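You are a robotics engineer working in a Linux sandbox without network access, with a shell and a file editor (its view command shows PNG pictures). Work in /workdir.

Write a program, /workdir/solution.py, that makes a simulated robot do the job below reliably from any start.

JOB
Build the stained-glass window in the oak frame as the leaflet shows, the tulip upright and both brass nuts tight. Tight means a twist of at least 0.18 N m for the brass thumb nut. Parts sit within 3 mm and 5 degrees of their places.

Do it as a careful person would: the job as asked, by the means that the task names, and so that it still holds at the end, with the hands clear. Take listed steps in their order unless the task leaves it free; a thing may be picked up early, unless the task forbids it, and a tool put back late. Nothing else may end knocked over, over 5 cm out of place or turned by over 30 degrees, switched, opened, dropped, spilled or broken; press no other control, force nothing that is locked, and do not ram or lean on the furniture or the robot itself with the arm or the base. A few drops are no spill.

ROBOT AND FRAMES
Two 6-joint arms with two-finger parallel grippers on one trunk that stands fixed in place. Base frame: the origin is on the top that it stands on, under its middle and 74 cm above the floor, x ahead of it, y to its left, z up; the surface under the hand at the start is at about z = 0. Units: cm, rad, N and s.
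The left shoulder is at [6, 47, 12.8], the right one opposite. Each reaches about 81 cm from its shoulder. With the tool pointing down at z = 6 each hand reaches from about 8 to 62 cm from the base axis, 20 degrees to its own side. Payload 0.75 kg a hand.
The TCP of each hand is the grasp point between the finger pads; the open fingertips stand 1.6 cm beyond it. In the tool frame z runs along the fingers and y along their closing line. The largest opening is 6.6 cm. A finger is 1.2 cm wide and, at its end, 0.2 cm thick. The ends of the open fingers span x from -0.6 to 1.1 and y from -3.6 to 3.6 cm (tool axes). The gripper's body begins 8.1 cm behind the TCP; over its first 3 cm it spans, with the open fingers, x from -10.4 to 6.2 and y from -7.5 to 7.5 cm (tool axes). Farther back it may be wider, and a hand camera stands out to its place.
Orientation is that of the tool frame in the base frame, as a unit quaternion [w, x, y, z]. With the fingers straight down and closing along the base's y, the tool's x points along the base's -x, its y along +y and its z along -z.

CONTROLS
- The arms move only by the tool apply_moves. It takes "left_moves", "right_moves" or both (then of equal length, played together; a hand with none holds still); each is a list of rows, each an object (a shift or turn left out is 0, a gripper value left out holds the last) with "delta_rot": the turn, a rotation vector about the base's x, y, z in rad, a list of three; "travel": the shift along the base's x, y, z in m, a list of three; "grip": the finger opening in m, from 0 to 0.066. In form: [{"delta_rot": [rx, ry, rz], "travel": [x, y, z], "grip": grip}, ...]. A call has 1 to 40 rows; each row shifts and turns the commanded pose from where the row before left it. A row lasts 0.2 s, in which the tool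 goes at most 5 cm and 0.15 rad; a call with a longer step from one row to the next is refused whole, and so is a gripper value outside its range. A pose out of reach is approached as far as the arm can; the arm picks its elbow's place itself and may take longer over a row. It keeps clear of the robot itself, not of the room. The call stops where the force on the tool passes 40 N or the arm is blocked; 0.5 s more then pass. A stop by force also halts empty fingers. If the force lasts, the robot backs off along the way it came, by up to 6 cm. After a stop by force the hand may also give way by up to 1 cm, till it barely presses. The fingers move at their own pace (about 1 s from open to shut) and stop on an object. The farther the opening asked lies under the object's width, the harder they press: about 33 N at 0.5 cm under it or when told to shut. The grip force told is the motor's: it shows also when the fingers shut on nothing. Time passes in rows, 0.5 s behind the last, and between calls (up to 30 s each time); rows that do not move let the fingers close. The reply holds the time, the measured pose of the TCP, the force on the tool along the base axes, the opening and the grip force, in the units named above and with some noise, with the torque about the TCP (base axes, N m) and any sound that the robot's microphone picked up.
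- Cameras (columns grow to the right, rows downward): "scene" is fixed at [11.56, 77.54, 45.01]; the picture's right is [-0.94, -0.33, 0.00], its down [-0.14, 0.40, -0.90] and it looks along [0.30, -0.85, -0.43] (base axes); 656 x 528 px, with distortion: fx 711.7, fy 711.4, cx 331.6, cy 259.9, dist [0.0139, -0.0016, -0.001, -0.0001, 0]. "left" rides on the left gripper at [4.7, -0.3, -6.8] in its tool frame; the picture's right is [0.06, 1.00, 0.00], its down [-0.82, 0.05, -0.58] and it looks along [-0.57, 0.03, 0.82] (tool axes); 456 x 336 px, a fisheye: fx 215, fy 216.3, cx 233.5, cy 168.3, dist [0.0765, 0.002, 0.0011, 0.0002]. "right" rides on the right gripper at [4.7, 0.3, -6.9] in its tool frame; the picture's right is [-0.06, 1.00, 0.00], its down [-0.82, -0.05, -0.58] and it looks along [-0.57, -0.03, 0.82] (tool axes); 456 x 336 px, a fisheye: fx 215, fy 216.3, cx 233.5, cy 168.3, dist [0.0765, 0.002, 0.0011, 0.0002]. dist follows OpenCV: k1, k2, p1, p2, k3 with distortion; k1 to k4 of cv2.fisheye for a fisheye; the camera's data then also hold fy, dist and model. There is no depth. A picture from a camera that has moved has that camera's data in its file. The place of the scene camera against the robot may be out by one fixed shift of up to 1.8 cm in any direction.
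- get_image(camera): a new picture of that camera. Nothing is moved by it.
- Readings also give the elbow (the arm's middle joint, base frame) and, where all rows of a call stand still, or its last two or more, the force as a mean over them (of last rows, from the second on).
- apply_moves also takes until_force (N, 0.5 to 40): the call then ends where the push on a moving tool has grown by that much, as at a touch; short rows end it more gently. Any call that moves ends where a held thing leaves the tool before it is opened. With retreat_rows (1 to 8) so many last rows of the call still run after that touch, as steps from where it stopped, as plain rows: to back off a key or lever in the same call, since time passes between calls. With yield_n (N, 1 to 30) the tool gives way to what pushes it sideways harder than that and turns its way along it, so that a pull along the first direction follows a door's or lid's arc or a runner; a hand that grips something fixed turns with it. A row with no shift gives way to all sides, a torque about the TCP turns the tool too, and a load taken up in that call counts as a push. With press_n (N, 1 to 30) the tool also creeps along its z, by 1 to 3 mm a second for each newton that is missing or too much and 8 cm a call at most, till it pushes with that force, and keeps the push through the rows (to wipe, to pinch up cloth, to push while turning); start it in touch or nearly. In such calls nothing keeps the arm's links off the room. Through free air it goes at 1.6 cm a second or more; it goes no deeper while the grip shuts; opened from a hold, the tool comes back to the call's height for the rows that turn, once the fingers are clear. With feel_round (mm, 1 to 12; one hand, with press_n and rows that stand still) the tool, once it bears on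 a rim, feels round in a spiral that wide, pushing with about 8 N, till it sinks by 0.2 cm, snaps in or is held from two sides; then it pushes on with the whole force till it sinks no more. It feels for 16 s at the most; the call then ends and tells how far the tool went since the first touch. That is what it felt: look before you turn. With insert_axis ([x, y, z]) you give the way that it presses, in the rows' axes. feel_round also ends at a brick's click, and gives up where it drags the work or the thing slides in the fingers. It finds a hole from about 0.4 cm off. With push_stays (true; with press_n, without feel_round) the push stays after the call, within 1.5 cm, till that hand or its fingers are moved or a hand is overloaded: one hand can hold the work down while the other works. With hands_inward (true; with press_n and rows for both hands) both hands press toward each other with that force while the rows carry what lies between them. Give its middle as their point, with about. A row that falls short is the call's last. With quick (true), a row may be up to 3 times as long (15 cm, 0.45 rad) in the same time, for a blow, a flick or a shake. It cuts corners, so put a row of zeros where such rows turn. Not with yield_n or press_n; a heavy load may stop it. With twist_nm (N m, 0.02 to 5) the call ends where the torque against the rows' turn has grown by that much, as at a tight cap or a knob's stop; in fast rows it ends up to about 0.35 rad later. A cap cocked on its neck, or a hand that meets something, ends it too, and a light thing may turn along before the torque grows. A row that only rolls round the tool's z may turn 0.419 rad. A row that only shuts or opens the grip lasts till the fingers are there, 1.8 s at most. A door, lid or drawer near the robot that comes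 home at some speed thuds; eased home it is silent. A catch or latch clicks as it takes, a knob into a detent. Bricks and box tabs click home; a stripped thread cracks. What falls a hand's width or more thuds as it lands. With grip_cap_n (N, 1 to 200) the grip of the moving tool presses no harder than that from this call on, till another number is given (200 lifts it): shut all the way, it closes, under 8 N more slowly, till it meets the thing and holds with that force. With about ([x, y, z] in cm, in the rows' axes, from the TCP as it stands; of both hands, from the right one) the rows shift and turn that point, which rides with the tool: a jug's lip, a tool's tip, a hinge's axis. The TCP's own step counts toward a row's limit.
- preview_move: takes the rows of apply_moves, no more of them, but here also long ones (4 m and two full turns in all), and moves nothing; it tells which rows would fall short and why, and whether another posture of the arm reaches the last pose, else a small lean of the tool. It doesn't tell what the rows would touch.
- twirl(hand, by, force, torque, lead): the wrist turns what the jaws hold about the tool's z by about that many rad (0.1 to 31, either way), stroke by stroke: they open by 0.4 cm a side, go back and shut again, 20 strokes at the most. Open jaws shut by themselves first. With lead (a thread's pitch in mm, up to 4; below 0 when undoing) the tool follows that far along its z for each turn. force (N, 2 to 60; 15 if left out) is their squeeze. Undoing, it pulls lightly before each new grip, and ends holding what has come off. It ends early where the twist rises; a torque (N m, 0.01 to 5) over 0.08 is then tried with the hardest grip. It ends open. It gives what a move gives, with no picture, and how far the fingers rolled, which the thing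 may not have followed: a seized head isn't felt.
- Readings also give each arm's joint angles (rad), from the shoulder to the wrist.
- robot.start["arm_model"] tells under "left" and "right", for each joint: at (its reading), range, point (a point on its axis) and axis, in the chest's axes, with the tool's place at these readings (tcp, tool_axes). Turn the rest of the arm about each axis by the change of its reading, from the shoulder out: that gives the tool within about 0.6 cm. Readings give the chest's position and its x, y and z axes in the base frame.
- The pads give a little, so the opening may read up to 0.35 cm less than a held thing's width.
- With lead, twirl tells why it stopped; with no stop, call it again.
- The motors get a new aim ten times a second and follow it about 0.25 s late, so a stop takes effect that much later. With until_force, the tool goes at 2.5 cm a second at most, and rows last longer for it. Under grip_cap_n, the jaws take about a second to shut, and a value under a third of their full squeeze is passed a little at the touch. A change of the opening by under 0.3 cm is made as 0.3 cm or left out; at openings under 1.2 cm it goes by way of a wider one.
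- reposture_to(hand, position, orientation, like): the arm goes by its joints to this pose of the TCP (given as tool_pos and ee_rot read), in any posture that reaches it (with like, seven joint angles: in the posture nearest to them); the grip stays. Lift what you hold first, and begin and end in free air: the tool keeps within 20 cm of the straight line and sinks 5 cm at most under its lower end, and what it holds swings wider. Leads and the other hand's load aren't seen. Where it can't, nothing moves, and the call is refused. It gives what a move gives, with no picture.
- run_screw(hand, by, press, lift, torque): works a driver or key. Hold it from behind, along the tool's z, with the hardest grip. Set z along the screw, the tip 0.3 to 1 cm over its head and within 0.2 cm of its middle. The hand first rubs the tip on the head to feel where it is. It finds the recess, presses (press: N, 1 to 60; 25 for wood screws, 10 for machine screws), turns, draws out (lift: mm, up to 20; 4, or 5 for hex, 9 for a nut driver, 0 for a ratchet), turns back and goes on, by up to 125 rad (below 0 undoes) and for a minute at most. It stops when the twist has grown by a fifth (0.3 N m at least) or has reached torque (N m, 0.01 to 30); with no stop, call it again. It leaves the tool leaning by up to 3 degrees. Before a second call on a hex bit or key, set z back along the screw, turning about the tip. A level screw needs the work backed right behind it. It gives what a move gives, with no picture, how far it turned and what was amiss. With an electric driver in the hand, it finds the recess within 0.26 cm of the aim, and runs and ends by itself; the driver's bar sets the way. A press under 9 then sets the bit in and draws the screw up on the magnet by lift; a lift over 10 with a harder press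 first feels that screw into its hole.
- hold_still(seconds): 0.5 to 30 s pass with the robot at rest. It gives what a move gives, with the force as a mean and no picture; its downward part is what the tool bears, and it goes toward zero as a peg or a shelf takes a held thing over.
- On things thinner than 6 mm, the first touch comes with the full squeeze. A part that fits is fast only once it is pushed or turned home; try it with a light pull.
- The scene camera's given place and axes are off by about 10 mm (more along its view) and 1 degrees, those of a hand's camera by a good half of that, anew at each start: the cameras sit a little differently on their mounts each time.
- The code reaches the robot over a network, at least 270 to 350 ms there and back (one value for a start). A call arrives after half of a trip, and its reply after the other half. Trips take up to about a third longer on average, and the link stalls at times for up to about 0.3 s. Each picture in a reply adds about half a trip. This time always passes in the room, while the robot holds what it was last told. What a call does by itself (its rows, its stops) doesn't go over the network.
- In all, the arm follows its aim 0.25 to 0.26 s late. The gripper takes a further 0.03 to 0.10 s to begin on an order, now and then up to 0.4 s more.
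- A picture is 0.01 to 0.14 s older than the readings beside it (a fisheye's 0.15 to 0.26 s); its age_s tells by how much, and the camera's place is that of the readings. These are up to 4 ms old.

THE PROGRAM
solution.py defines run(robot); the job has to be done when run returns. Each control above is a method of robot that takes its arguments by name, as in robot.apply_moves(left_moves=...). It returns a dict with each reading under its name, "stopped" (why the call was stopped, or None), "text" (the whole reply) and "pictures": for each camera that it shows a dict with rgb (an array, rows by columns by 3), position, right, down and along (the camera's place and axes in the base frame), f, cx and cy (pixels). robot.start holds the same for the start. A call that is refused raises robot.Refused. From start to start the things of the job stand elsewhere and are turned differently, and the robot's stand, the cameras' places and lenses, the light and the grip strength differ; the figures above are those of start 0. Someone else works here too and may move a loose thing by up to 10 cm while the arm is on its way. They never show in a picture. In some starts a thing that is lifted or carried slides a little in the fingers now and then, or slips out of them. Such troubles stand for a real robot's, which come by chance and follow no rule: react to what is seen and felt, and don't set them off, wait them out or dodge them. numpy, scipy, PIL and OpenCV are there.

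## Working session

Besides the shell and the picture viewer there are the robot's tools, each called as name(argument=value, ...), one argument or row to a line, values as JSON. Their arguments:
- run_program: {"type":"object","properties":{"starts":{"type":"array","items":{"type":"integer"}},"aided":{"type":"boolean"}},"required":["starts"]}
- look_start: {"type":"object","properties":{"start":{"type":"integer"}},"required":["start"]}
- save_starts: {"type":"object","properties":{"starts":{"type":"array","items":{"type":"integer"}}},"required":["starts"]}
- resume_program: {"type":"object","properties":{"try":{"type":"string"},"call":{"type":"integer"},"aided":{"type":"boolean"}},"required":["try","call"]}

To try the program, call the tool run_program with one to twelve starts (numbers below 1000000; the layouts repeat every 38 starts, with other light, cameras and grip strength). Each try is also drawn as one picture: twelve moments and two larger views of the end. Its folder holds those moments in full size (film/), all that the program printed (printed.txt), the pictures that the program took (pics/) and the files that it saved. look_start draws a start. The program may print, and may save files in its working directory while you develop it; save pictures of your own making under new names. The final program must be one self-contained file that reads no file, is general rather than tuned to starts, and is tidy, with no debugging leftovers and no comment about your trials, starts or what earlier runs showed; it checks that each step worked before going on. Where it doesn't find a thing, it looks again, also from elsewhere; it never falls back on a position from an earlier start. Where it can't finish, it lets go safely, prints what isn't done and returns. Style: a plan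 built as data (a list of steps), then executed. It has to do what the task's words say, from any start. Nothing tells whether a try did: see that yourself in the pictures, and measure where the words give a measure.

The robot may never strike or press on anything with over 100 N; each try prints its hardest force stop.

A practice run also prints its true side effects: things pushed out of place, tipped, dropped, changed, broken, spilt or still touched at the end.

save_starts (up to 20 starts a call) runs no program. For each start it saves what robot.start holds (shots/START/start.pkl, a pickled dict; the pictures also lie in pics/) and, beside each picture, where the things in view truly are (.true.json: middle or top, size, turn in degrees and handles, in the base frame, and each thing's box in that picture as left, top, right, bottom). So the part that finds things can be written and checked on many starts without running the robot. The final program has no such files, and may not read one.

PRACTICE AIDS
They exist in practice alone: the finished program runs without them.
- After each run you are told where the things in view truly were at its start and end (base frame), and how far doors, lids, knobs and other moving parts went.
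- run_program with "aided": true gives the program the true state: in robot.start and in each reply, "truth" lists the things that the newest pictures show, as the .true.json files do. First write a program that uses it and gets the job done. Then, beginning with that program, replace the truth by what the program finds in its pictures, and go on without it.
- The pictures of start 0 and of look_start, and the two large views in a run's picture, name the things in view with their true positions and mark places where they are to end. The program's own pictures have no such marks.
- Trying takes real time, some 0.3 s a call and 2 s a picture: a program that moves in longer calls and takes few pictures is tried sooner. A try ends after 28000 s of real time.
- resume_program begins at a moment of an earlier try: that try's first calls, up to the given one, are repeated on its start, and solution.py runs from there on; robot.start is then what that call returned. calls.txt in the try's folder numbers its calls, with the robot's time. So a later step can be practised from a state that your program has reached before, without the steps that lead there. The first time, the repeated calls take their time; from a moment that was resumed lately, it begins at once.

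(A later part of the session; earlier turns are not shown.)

View /workdir/tmp/s.png

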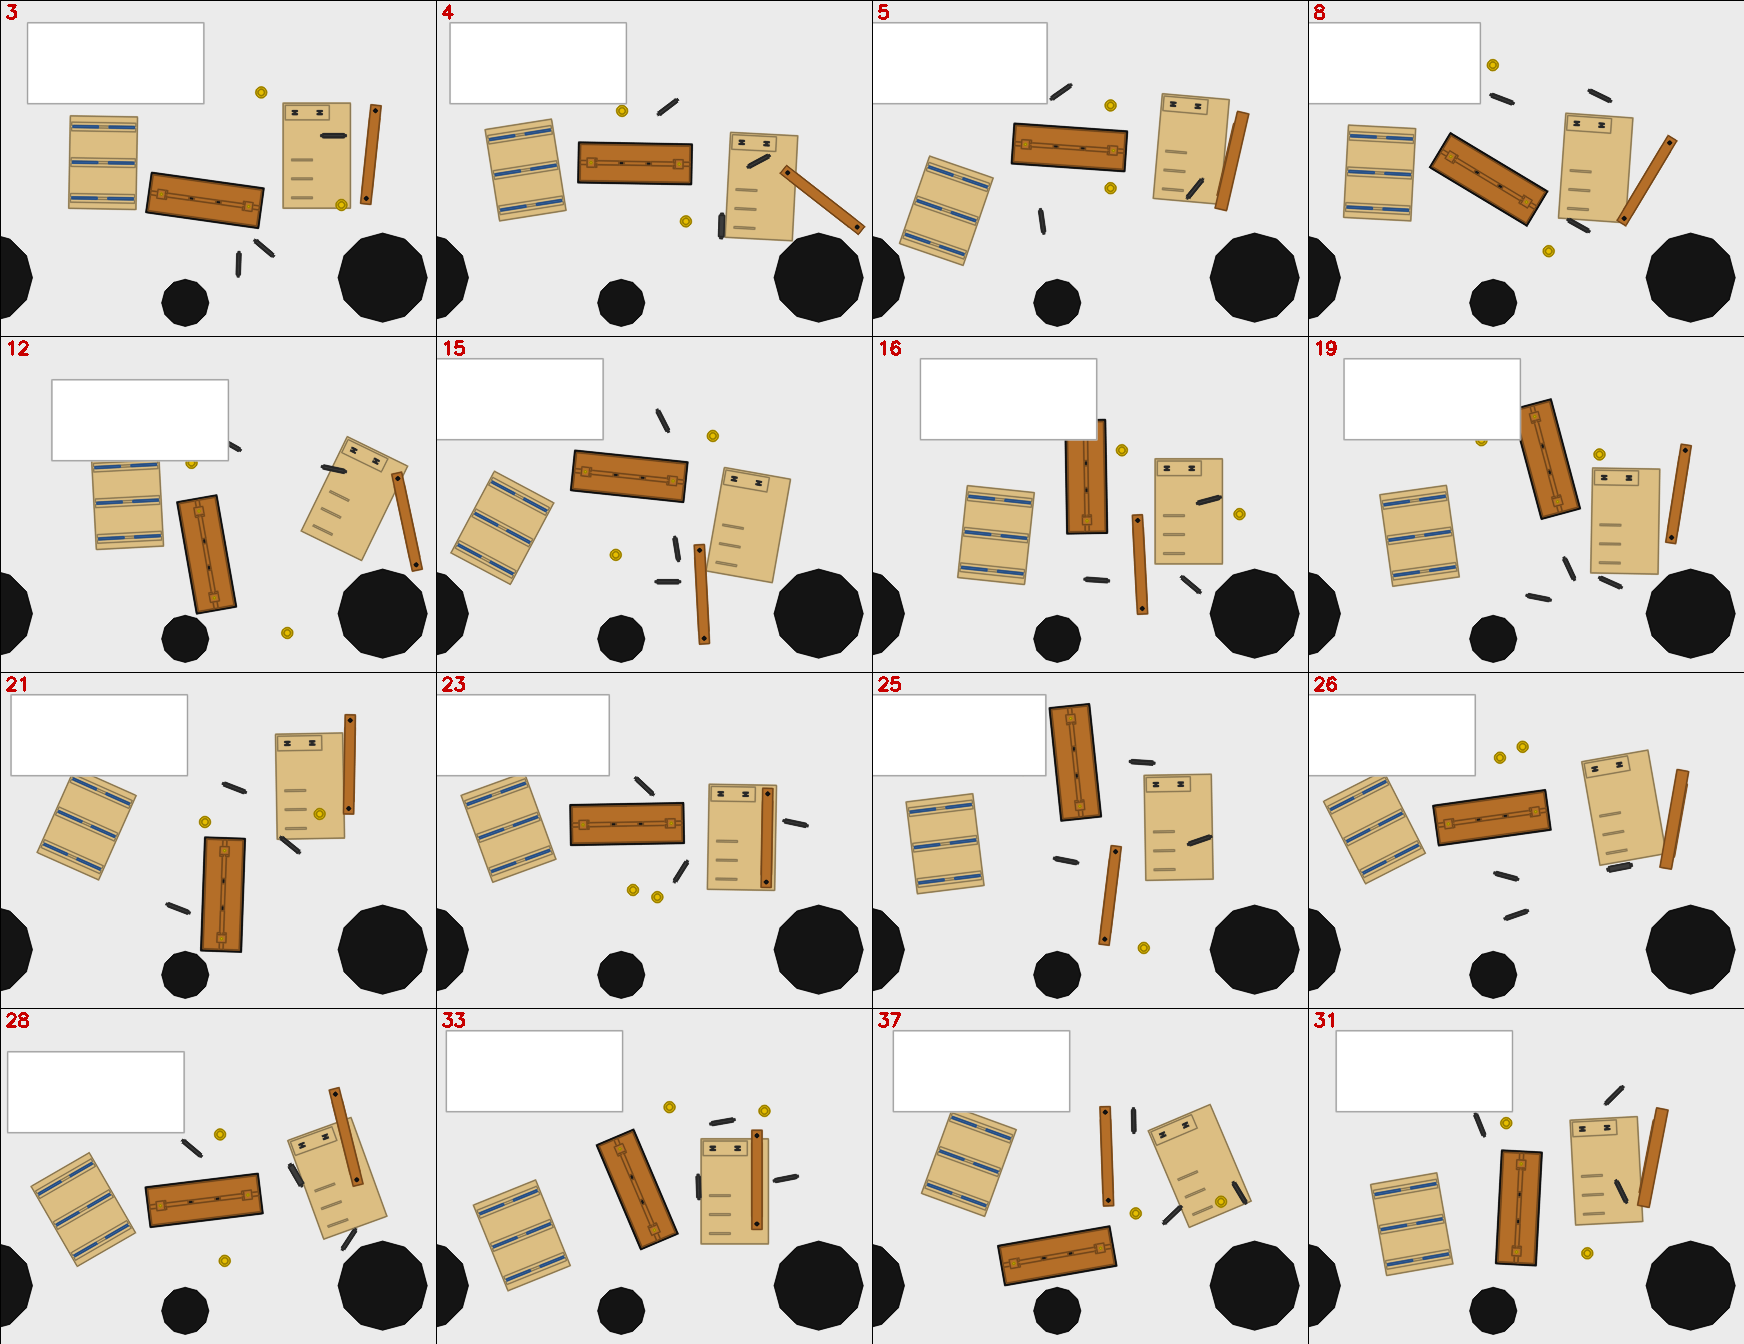

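```bash
cd /workdir && wc -l src/*.py dev/*.py && cat src/10_geometry.py src/20_shapes.py src/25_arm.py
```

```text
    98 src/10_geometry.py
   193 src/20_shapes.py
    79 src/25_arm.py
   293 src/30_vision.py
    69 src/35_kinds.py
   164 src/40_world.py
   113 src/45_clear.py
   108 src/50_motion.py
   231 src/55_eyes.py
   114 src/57_survey.py
   131 src/60_plan.py
   239 src/70_work.py
    23 src/90_run.py
    13 dev/b1.py
    30 dev/b2.py
    22 dev/b3.py
    36 dev/b4.py
     5 dev/build.py
    39 dev/bundle.py
    29 dev/cal1.py
    28 dev/carve.py
    12 dev/carve2.py
    48 dev/ck.py
    18 dev/col.py
    24 dev/core.py
     4 dev/crop.py
    21 dev/d1.py
     6 dev/d2.py
    18 dev/d3.py
     8 dev/d4.py
    17 dev/d5.py
     5 dev/d6.py
    78 dev/ex.py
    14 dev/f1.py
    37 dev/f2.py
    20 dev/fake.py
    16 dev/fk.py
    11 dev/fr1.py
    17 dev/fr2.py
    10 dev/fr3.py
    28 dev/h_1.py
    11 dev/h_2.py
    25 dev/h_3.py
    26 dev/h_4.py
    19 dev/h_5.py
     8 dev/h_m.py
    15 dev/h_survey.py
    42 dev/id1.py
    11 dev/id2.py
    20 dev/id3.py
    44 dev/id4.py
    21 dev/id5.py
    29 dev/lay.py
    37 dev/lay2.py
    22 dev/lay3.py
    13 dev/mont.py
    14 dev/ov.py
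    25 dev/pv.py
    16 dev/rec.py
     9 dev/reg.py
    29 dev/reg2.py
    22 dev/replay.py
    11 dev/sheet.py
     9 dev/t.py
     9 dev/top.py
    16 dev/tr.py
    99 dev/vis0.py
    20 dev/walls.py
    71 dev/xl.py
    13 dev/zoom.py
  3175 total
"""Builds the stained-glass window with two arms and their hand cameras.

Every thing is a model of convex solids whose edges are fitted to the pictures. One Kalman filter
keeps the things' poses together with the arms' own errors, so that a held part is known against
the frame far better than the readings tell. Units are cm, rad and N; a pose is a 4 x 4 matrix and
a twist is (shift, rotation vector).
"""
import contextlib
import functools
import itertools
from collections import namedtuple

import cv2
import numpy as np
from scipy.linalg import block_diag
from scipy.optimize import linear_sum_assignment
from scipy.spatial import ConvexHull
from scipy.spatial.transform import Rotation

cv2.setNumThreads(1)
RANDOM = np.random.default_rng(1)
DEG = np.pi / 180
X, Y, Z = np.eye(3)


class Trouble(Exception):
    """A step did not work out."""


# ---------------------------------------------------------------- geometry

def pose(axes=np.eye(3), at=(0, 0, 0)):
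    result = np.eye(4)
    result[:3, :3], result[:3, 3] = axes, at
    return result


def shift(x=0.0, y=0.0, z=0.0):
    return pose(at=(x, y, z))


def turn(axis, angle):
    return pose(cv2.Rodrigues(np.asarray(axis, float) * angle)[0])


def poses(axes, at):
    """Many poses, from rows of axes and of places."""
    result = np.tile(np.eye(4), (len(at), 1, 1))
    result[:, :3, :3], result[:, :3, 3] = axes, at
    return result


def invert(a):
    result = a.copy()
    result[..., :3, :3] = a[..., :3, :3].swapaxes(-1, -2)
    result[..., :3, 3:] = -result[..., :3, :3] @ a[..., :3, 3:]
    return result


def carry(a, points):
    """Points moved by a pose; by many poses, a row of points for each."""
    return points @ a[..., :3, :3].swapaxes(-1, -2) + (a[:3, 3] if a.ndim == 2 else a[:, None, :3, 3])


def twisted(twist):
    return pose(turn(twist[3:], 1.0)[:3, :3], twist[:3])


def twist_of(a):
    return np.r_[a[:3, 3], Rotation.from_matrix(a[:3, :3]).as_rotvec()]


def adjoint(a):
    """Maps a twist in the frame `a` to the frame that `a` is given in."""
    result = np.zeros((6, 6))
    result[:3, :3] = result[3:, 3:] = a[:3, :3]
    result[:3, 3:] = np.cross(a[:3, 3], a[:3, :3].T).T
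    return result


def blend(a, b, share):
    """The pose at that share of the straight way from a to b."""
    spin = twist_of(b @ invert(a))[3:]
    return pose(turn(spin, share)[:3, :3] @ a[:3, :3], a[:3, 3] + share * (b[:3, 3] - a[:3, 3]))


def norm(vectors):
    return np.sqrt(np.einsum('...i,...i', vectors, vectors))


def unit(vectors):
    vectors = np.asarray(vectors, float)
    return vectors / (norm(vectors)[..., None] + 1e-12)


def spread(*sigmas):
    """Covariance of a twist from its six deviations, in cm and degrees."""
    return np.diag((np.array(sigmas, float) * [1, 1, 1, DEG, DEG, DEG]) ** 2)


# ---------------------------------------------------------------- shapes

TABLE, OAK, PLY, LEAD, BRASS, BLACK, PAPER, GLASS, ANY = range(9)
Solid = namedtuple('Solid', 'corners material face_material round', defaults=(None, False))


def box(xs, ys, zs, material, face_material=None):
    """A box between these bounds; one number stands for plus and minus that."""
    spans = [(-s, s) if np.isscalar(s) else s for s in (xs, ys, zs)]
    return Solid(np.array(list(itertools.product(*spans)), float), material, face_material)


def lathe(rings, material, x=0.0, sides=20):
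    """A round solid through rings of (radius, height)."""
    angles = np.arange(sides) * 2 * np.pi / sides
    corners = [(x + r * np.cos(a), r * np.sin(a), z) for r, z in rings for a in angles]
    return Solid(np.array(corners), material, None, True)


def mirrored(solids, axis):
    return solids + [s._replace(corners=s.corners * (1 - 2 * axis)) for s in solids]


class Shape:
    """A union of convex solids, with points along its edges for fitting it and for keeping clear of it."""

    def __init__(self, solids, step=0.15):
        planes, paint, self.first, edges = [], [], [], []
        for solid in solids:
            hull = ConvexHull(solid.corners)
            own = np.unique(hull.equations.round(6) + 0.0, axis=0)
            self.first.append(len(planes))
            planes += list(own)
            faced = solid.face_material is not None
            paint += [solid.face_material if faced and abs(p[1]) > 0.9 else solid.material for p in own]
            for i, neighbours in enumerate(hull.neighbors):
                for k, j in enumerate(neighbours):
                    sides = hull.equations[[i, j], :3]
                    if i < j and sides[0] @ sides[1] < 0.9999:
                        edges.append((solid.corners[np.delete(hull.simplices[i], k)], sides, solid.round))
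        self.solids, self.planes, self.paint = solids, np.array(planes, np.float32), np.array(paint)
        self.corners = np.unique(np.concatenate([s.corners for s in solids]), axis=0)
        self.bounds = np.array([self.corners.min(0), self.corners.max(0)])
        self.middle, self.half = self.bounds.mean(0), np.ptp(self.bounds, axis=0) / 2
        self._sample(edges, step)
        self.rim = np.r_[self.corners, self.points[self.spacing >= 4 * step]]

    def _sample(self, edges, step):
        rows = []
        for number, ((a, b), sides, is_round) in enumerate(edges):
            count = max(1, round(norm(b - a) / step))
            k = np.arange(count)
            away = np.abs(k - count // 2)
            level = np.where(away == 0, 2 * count, away & -away)
            fixed = np.r_[unit(b - a), sides.ravel(), number, is_round, sides[0] @ sides[1] > 0.85]
            rows.append(np.c_[a + ((k + 0.5) / count)[:, None] * (b - a), np.tile(fixed, (count, 1)), level])
        rows = np.concatenate(rows)
        filled = sum((self.distance(rows[:, :3] + 0.01 * (i * rows[:, 6:9] + j * rows[:, 9:12])) < -1e-4).astype(int)
                     for i, j in ((1, -1), (-1, 1), (1, 1)))
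        rows = rows[np.where(rows[:, 13] > 0, filled < 3, filled % 2 == 0) | (rows[:, 14] > 0) & (filled < 3)]
        self.points, self.tangents, self.sides = rows[:, :3], rows[:, 3:6], rows[:, 6:12].reshape(-1, 2, 3)
        self.edge, self.soft, self.spacing = rows[:, 12].astype(int), rows[:, 14] > 0, rows[:, 15] * step

    def rough_distance(self, points):
        return norm(np.maximum(np.abs(points - self.middle) - self.half, 0))

    def distance(self, points):
        """How far points lie outside it; near an edge somewhat less than that."""
        heights = self.planes[:, :3] @ points.T.astype(np.float32) + self.planes[:, 3:]
        return np.min([part.max(0) for part in np.split(heights, self.first[1:])], 0)

    def gaps(self, points, cap, radii=0.0):
        """For each row of points, or of balls, the least distance from it, up to `cap`."""
        rough = self.rough_distance(points)
        near = rough - radii < cap
        if near.any():
            rough[near] = np.maximum(self.distance(points[near]), np.where(rough[near] > 0, rough[near], -np.inf))
        return np.minimum((rough - radii).min(1), cap)

    def overlap(self, place, others):
        """The share of its edges that lie inside other shapes."""
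        points = carry(place, self.rim)
        return sum(np.mean(shape.distance(carry(invert(at), points)) < -0.12) for shape, at in others)

    def cast(self, origin, rays, depth):
        """For the rays that meet it nearer than `depth`: their indices, depths and planes."""
        ends = (self.bounds - origin)[:, None] / np.where(np.abs(rays) < 1e-9, 1e-9, rays)
        near, far = ends.min(0).max(1), ends.max(0).min(1)
        which = np.flatnonzero((near < far) & (far > 0) & (near < depth))
        if not len(which):
            return which, which, which
        slope = self.planes[:, :3] @ rays[which].T.astype(np.float32)
        slope[slope == 0] = 1e-9
        cut = -(self.planes[:, :3] @ origin + self.planes[:, 3]).astype(np.float32)[:, None] / slope
        inward = np.where(slope < 0, cut, -np.inf)
        enter = np.maximum.reduceat(inward, self.first)
        leave = np.minimum.reduceat(np.where(slope > 0, cut, np.inf), self.first)
        hit = np.where((enter < leave) & (enter > 0), enter, np.inf).min(0)
        met = hit < depth[which]
        return which[met], hit[met], (inward[:, met] == hit[met]).argmax(0)


BASE_TOP, POST_TOP, STUD_TOP = 3.36, 19.28, 21.9
SOCKET_U, SOCKET_FLOOR, STUD_U = 3.22, 0.8, 10.5
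PANE_WIDTH, PANE_HEIGHT, LONG_LENGTH, WEB, HEART = 6.0, 7.6, 18.4, 0.3, 0.6
RAIL_HEIGHT, RAIL_LIP, BOARD_TOP = 1.4, 0.5, 0.8
RACK_PLACES = tuple(itertools.product((-4.3, 4.3), (-8.5, 0.0, 8.5)))
HOLDER_PLACES = ((-5.22, 10.26), (0.7, 10.26))
FINGERTIP, WIDEST = 1.6, 6.6


def frame_solids():
    """The oak frame: x runs along the window, y across it."""
    base, post = (0.53, BASE_TOP), (BASE_TOP, POST_TOP)
    half = [box((SOCKET_U + 0.63, 13.03), 0.46, base, OAK), box((9.53, 11.43), 1.075, post, OAK),
            *mirrored([box((9.1, 9.53), (0.27, 1.075), post, OAK)], Y),
            lathe([(0.275, POST_TOP), (0.275, STUD_TOP - 0.15), (0.15, STUD_TOP)], BRASS, STUD_U, 12)]
    return [box(13.5, 4.8, (0, base[0]), BLACK), box(SOCKET_U - 0.63, 0.46, base, OAK),
            *mirrored([box(13.03, (0.46, 4.3), base, OAK)], Y), *mirrored(half, X)]


def long_solids():
    """A long strip, from its foot up; the grooves open along x."""
    return [box(WEB / 2, 0.3, (0, LONG_LENGTH), LEAD), *mirrored([box(0.6, (0.3, 0.45), (0, LONG_LENGTH), LEAD)], Y)]


def short_solids():
    """A short strip about its middle, along x; the grooves open along z."""
    return [box(2.51, 0.3, HEART / 2, LEAD), *mirrored([box(2.51, (0.3, 0.45), 0.6, LEAD)], Y),
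            *mirrored([box((2.51, 3.0), 0.185, HEART / 2, LEAD)], X)]


def pane_solids():
    return [box(PANE_WIDTH / 2, 0.2, (0, PANE_HEIGHT), GLASS, ANY)]


def rail_solids():
    """The top rail, from the face that rests on the posts."""
    return [box(11.8, 1.2, (0, RAIL_HEIGHT), OAK), *mirrored([box(8.78, (0.57, 1.2), (-RAIL_LIP, 0), OAK)], Y),
            *mirrored([lathe([(0.373, -0.012), (0.373, RAIL_HEIGHT + 0.012)], BLACK, STUD_U, 12)], X)]


def nut_solids():
    return [lathe([(1.28, 0), (1.28, 1.22)], BRASS), lathe([(0.79, 1.22), (0.4, 1.75)], BRASS, sides=12),
            lathe([(0.4, 1.75), (0.75, 2.05), (0.08, 3.0)], BRASS, sides=12)]


def rack_solids():
    """The pane rack: three slots along x."""
    ribs = [box(7.65, (row + side * 0.25, row + side * 1.03), (BOARD_TOP, 2.0), PLY)
            for _, row in RACK_PLACES[:3] for side in (-1, 1)]
    return [box(8.0, 11.0, (0, BOARD_TOP), PLY)] + ribs


def board_solids():
    """The strip board with the block that holds the long strips."""
    ribs = [box((-6.0, -1.05), (y - 0.19, y + 0.19), (BOARD_TOP, 2.0), PLY) for y in (-10.03, -5.52, -1.01)]
    return [box(8.0, 12.5, (0, BOARD_TOP), PLY), box((-7.52, 2.98), (8.52, 12.0), (BOARD_TOP, 3.8), PLY)] + ribs


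def leaflet_solids():
    """The leaflet leans back from its foot at -y."""
    side = ((-9.6, 0), (-9.3, 0), (9.4, 26.5), (9.7, 26.3))
    return [Solid(np.array([(x, y, z) for x in (-21, 21) for y, z in side], float), PAPER)]


def finger_solids(opening):
    """The two fingers in the tool's axes: for each the blade and its root."""
    tip = [(x, y, 1.53) for x in (-0.145, 0.86) for y in (0.06, 0.23)]
    waist = [(x, y, -2.47) for x in (-1.56, 1.65) for y in (0.44, 2.02)]
    root = [(x, y, z) for x, z, inner in ((-3.1, -6.8, 0.85), (3.1, -6.8, 0.5), (2.9, -3.9, 0.4)) for y in (inner, 2.9)]
    return mirrored([Solid(np.array(part) + Y * opening / 2, BLACK) for part in (tip + waist, waist + root)], Y)


@functools.lru_cache(40)
def finger_shape(opening):
    return Shape(finger_solids(opening))


@functools.lru_cache(40)
def hand_shape(opening):
    """The whole gripper, its body a little too large, for keeping clear."""
    tip = [(x, y, FINGERTIP) for x in (-0.3, 0.97) for y in (0.0, 0.25)]
    waist = [(x, y, -2.5) for x in (-1.9, 1.9) for y in (0.25, 2.1)]
    root = [(x, y, z) for x, z in ((-3.2, -7), (3.2, -7), (3.1, -3.9), (-2.9, -4.4)) for y in (0.35, 3.0)]
    fingers = [Solid(np.array(part) + Y * opening / 2, BLACK) for part in (tip + waist, waist + root)]
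    bracket = ((-10.2, -8.6), (-11.5, -11.4), (-7.5, -15.5), (-3.5, -17.5), (-3.5, -12.5), (-7.5, -8.9))
    return Shape(mirrored(fingers, Y) + [
        box(3.4, 7.8, (-10.3, -6.7), BLACK), box((3.4, 6.5), 1.6, (-9.6, -6.4), BLACK),
        box((-4.1, 3.0), 3.5, (-17.5, -10.3), BLACK),
        Solid(np.array([(x, y, z) for x, z in bracket for y in (-3.3, 3.3)]), BLACK)], 0.5)


# ---------------------------------------------------------------- the arms' geometry

SHOULDERS = {'left': np.array([6.0, 47.0, 12.79]), 'right': np.array([6.0, -47.0, 12.79])}
UPPER_ARM, ELBOW_ANGLE, FOREARM, HAND = 30.594, 0.1974, 30.0, 19.98
JOINT_AXES = (2, 1, 1, 2, 1, 2)
JOINT_PLACES = np.array([(0, 0, 0), (0, 0, 0), (UPPER_ARM * np.sin(ELBOW_ANGLE), 0, UPPER_ARM * np.cos(ELBOW_ANGLE)),
                         (0, 0, FOREARM), (0, 0, 0), (0, 0, HAND)])
WAIST, UPPER, FORE, ROLL, WRIST, TOOL = range(6)
LINK_WEIGHTS = ((UPPER, (1, 0, 17), 8.8), (FORE, (0, 0, 15), 7.8), (TOOL, (-1, 0, -12), 8.8))
SAG = np.array([0.0, 2.4, 2.0, 19.0, 7.0, 0.0]) * 1e-3
FRICTION, LOAD_FRICTION = np.array([2.2, 4.0, 5.2, 2.7, 2.1, 2.2]) * 1e-3, np.array([0, 1.2, 0, 0, 0, 0]) * 1e-3


def joint_limits(side):
    """The range that is used; toward the middle the waist ends where the arm would meet the trunk."""
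    waist = (-1.31, 0.9) if side == 'left' else (-0.9, 1.31)
    return np.array([waist, (-1.3, 1.18), (0.36, 2.8), (-2.98, 2.98), (0.25, 2.14), (-2.98, 2.98)]).T


def link_poses(side, joints):
    """The six links' poses for rows of joint angles; the last is the tool's."""
    joints = np.atleast_2d(joints)
    steps = np.tile(np.eye(4), (6, len(joints), 1, 1))
    for step, axis, angles, place in zip(steps, JOINT_AXES, joints.T, JOINT_PLACES):
        i, j = (axis + 1) % 3, (axis + 2) % 3
        step[:, i, i] = step[:, j, j] = np.cos(angles)
        step[:, j, i], step[:, i, j], step[:, :3, 3] = np.sin(angles), -np.sin(angles), place
    steps[0, :, :3, 3] = SHOULDERS[side]
    return np.stack(list(itertools.accumulate(steps, np.matmul)), 1)


def tool_pose(side, joints):
    return link_poses(side, joints)[0, TOOL]


def solve_joints(side, tools):
    """Joint angles for tool poses, elbow up and wrist bent forward; they may lie beyond the limits."""
    wrist = tools[..., :3, 3] - HAND * tools[..., :3, 2] - SHOULDERS[side]
    waist, out = np.arctan2(wrist[..., 1], wrist[..., 0]), np.hypot(wrist[..., 0], wrist[..., 1])
    bend = np.arccos(np.clip((norm(wrist) ** 2 - UPPER_ARM ** 2 - FOREARM ** 2) / (2 * UPPER_ARM * FOREARM), -1, 1))
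    lean = np.arctan2(out, wrist[..., 2]) - np.arctan2(FOREARM * np.sin(bend), UPPER_ARM + FOREARM * np.cos(bend))
    cw, sw, cp, sp = np.cos(waist), np.sin(waist), np.cos(lean + bend), np.sin(lean + bend)
    forearm = np.stack([cw * cp, sw * cp, -sp, -sw, cw, 0 * cw, cw * sp, sw * sp, cp], -1).reshape(*cw.shape, 3, 3)
    rest = forearm @ tools[..., :3, :3]
    return np.stack([waist, lean - ELBOW_ANGLE, bend + ELBOW_ANGLE, np.arctan2(rest[..., 1, 2], rest[..., 0, 2]),
                     np.arccos(rest[..., 2, 2].clip(-1, 1)), np.arctan2(rest[..., 2, 1], -rest[..., 2, 0])], -1)


def joint_room(side, joints):
    """How far the joints are from their nearest limit."""
    low, high = joint_limits(side)
    return np.minimum(joints - low, high - joints).min(-1)


def joint_twists(links):
    """The twist, in the base frame, that each joint gives the tool per rad."""
    axes = np.array([link[:3, axis] for link, axis in zip(links, JOINT_AXES)])
    return np.c_[np.cross(links[:, :3, 3], axes), axes].T


def slackness(side, joints):
    """For rows of joint angles: how far each joint sags behind its command, and how far friction holds it back."""
    links, torque = link_poses(side, joints), np.zeros(np.atleast_2d(joints).shape)
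    for link, centre, weight in LINK_WEIGHTS:
        at = carry(links[:, link], np.array([centre], float))[:, 0]
        for joint in range(link + 1):
            torque[:, joint] += weight * np.cross(links[:, joint, :3, JOINT_AXES[joint]], at - links[:, joint, :3, 3])[:, 2] / 100
    return SAG * torque, FRICTION + LOAD_FRICTION * np.abs(torque)


def tool_reading(side, reply):
    return pose(Rotation.from_quat(np.roll(reply[side + '_ee_rot'], -1)).as_matrix(), reply[side + '_tool_pos'])


def camera_pose(picture):
    left, _, right = np.linalg.svd(np.array([picture['right'], picture['down'], picture['along']]).T)
    return pose(left @ right, picture['position'])
```

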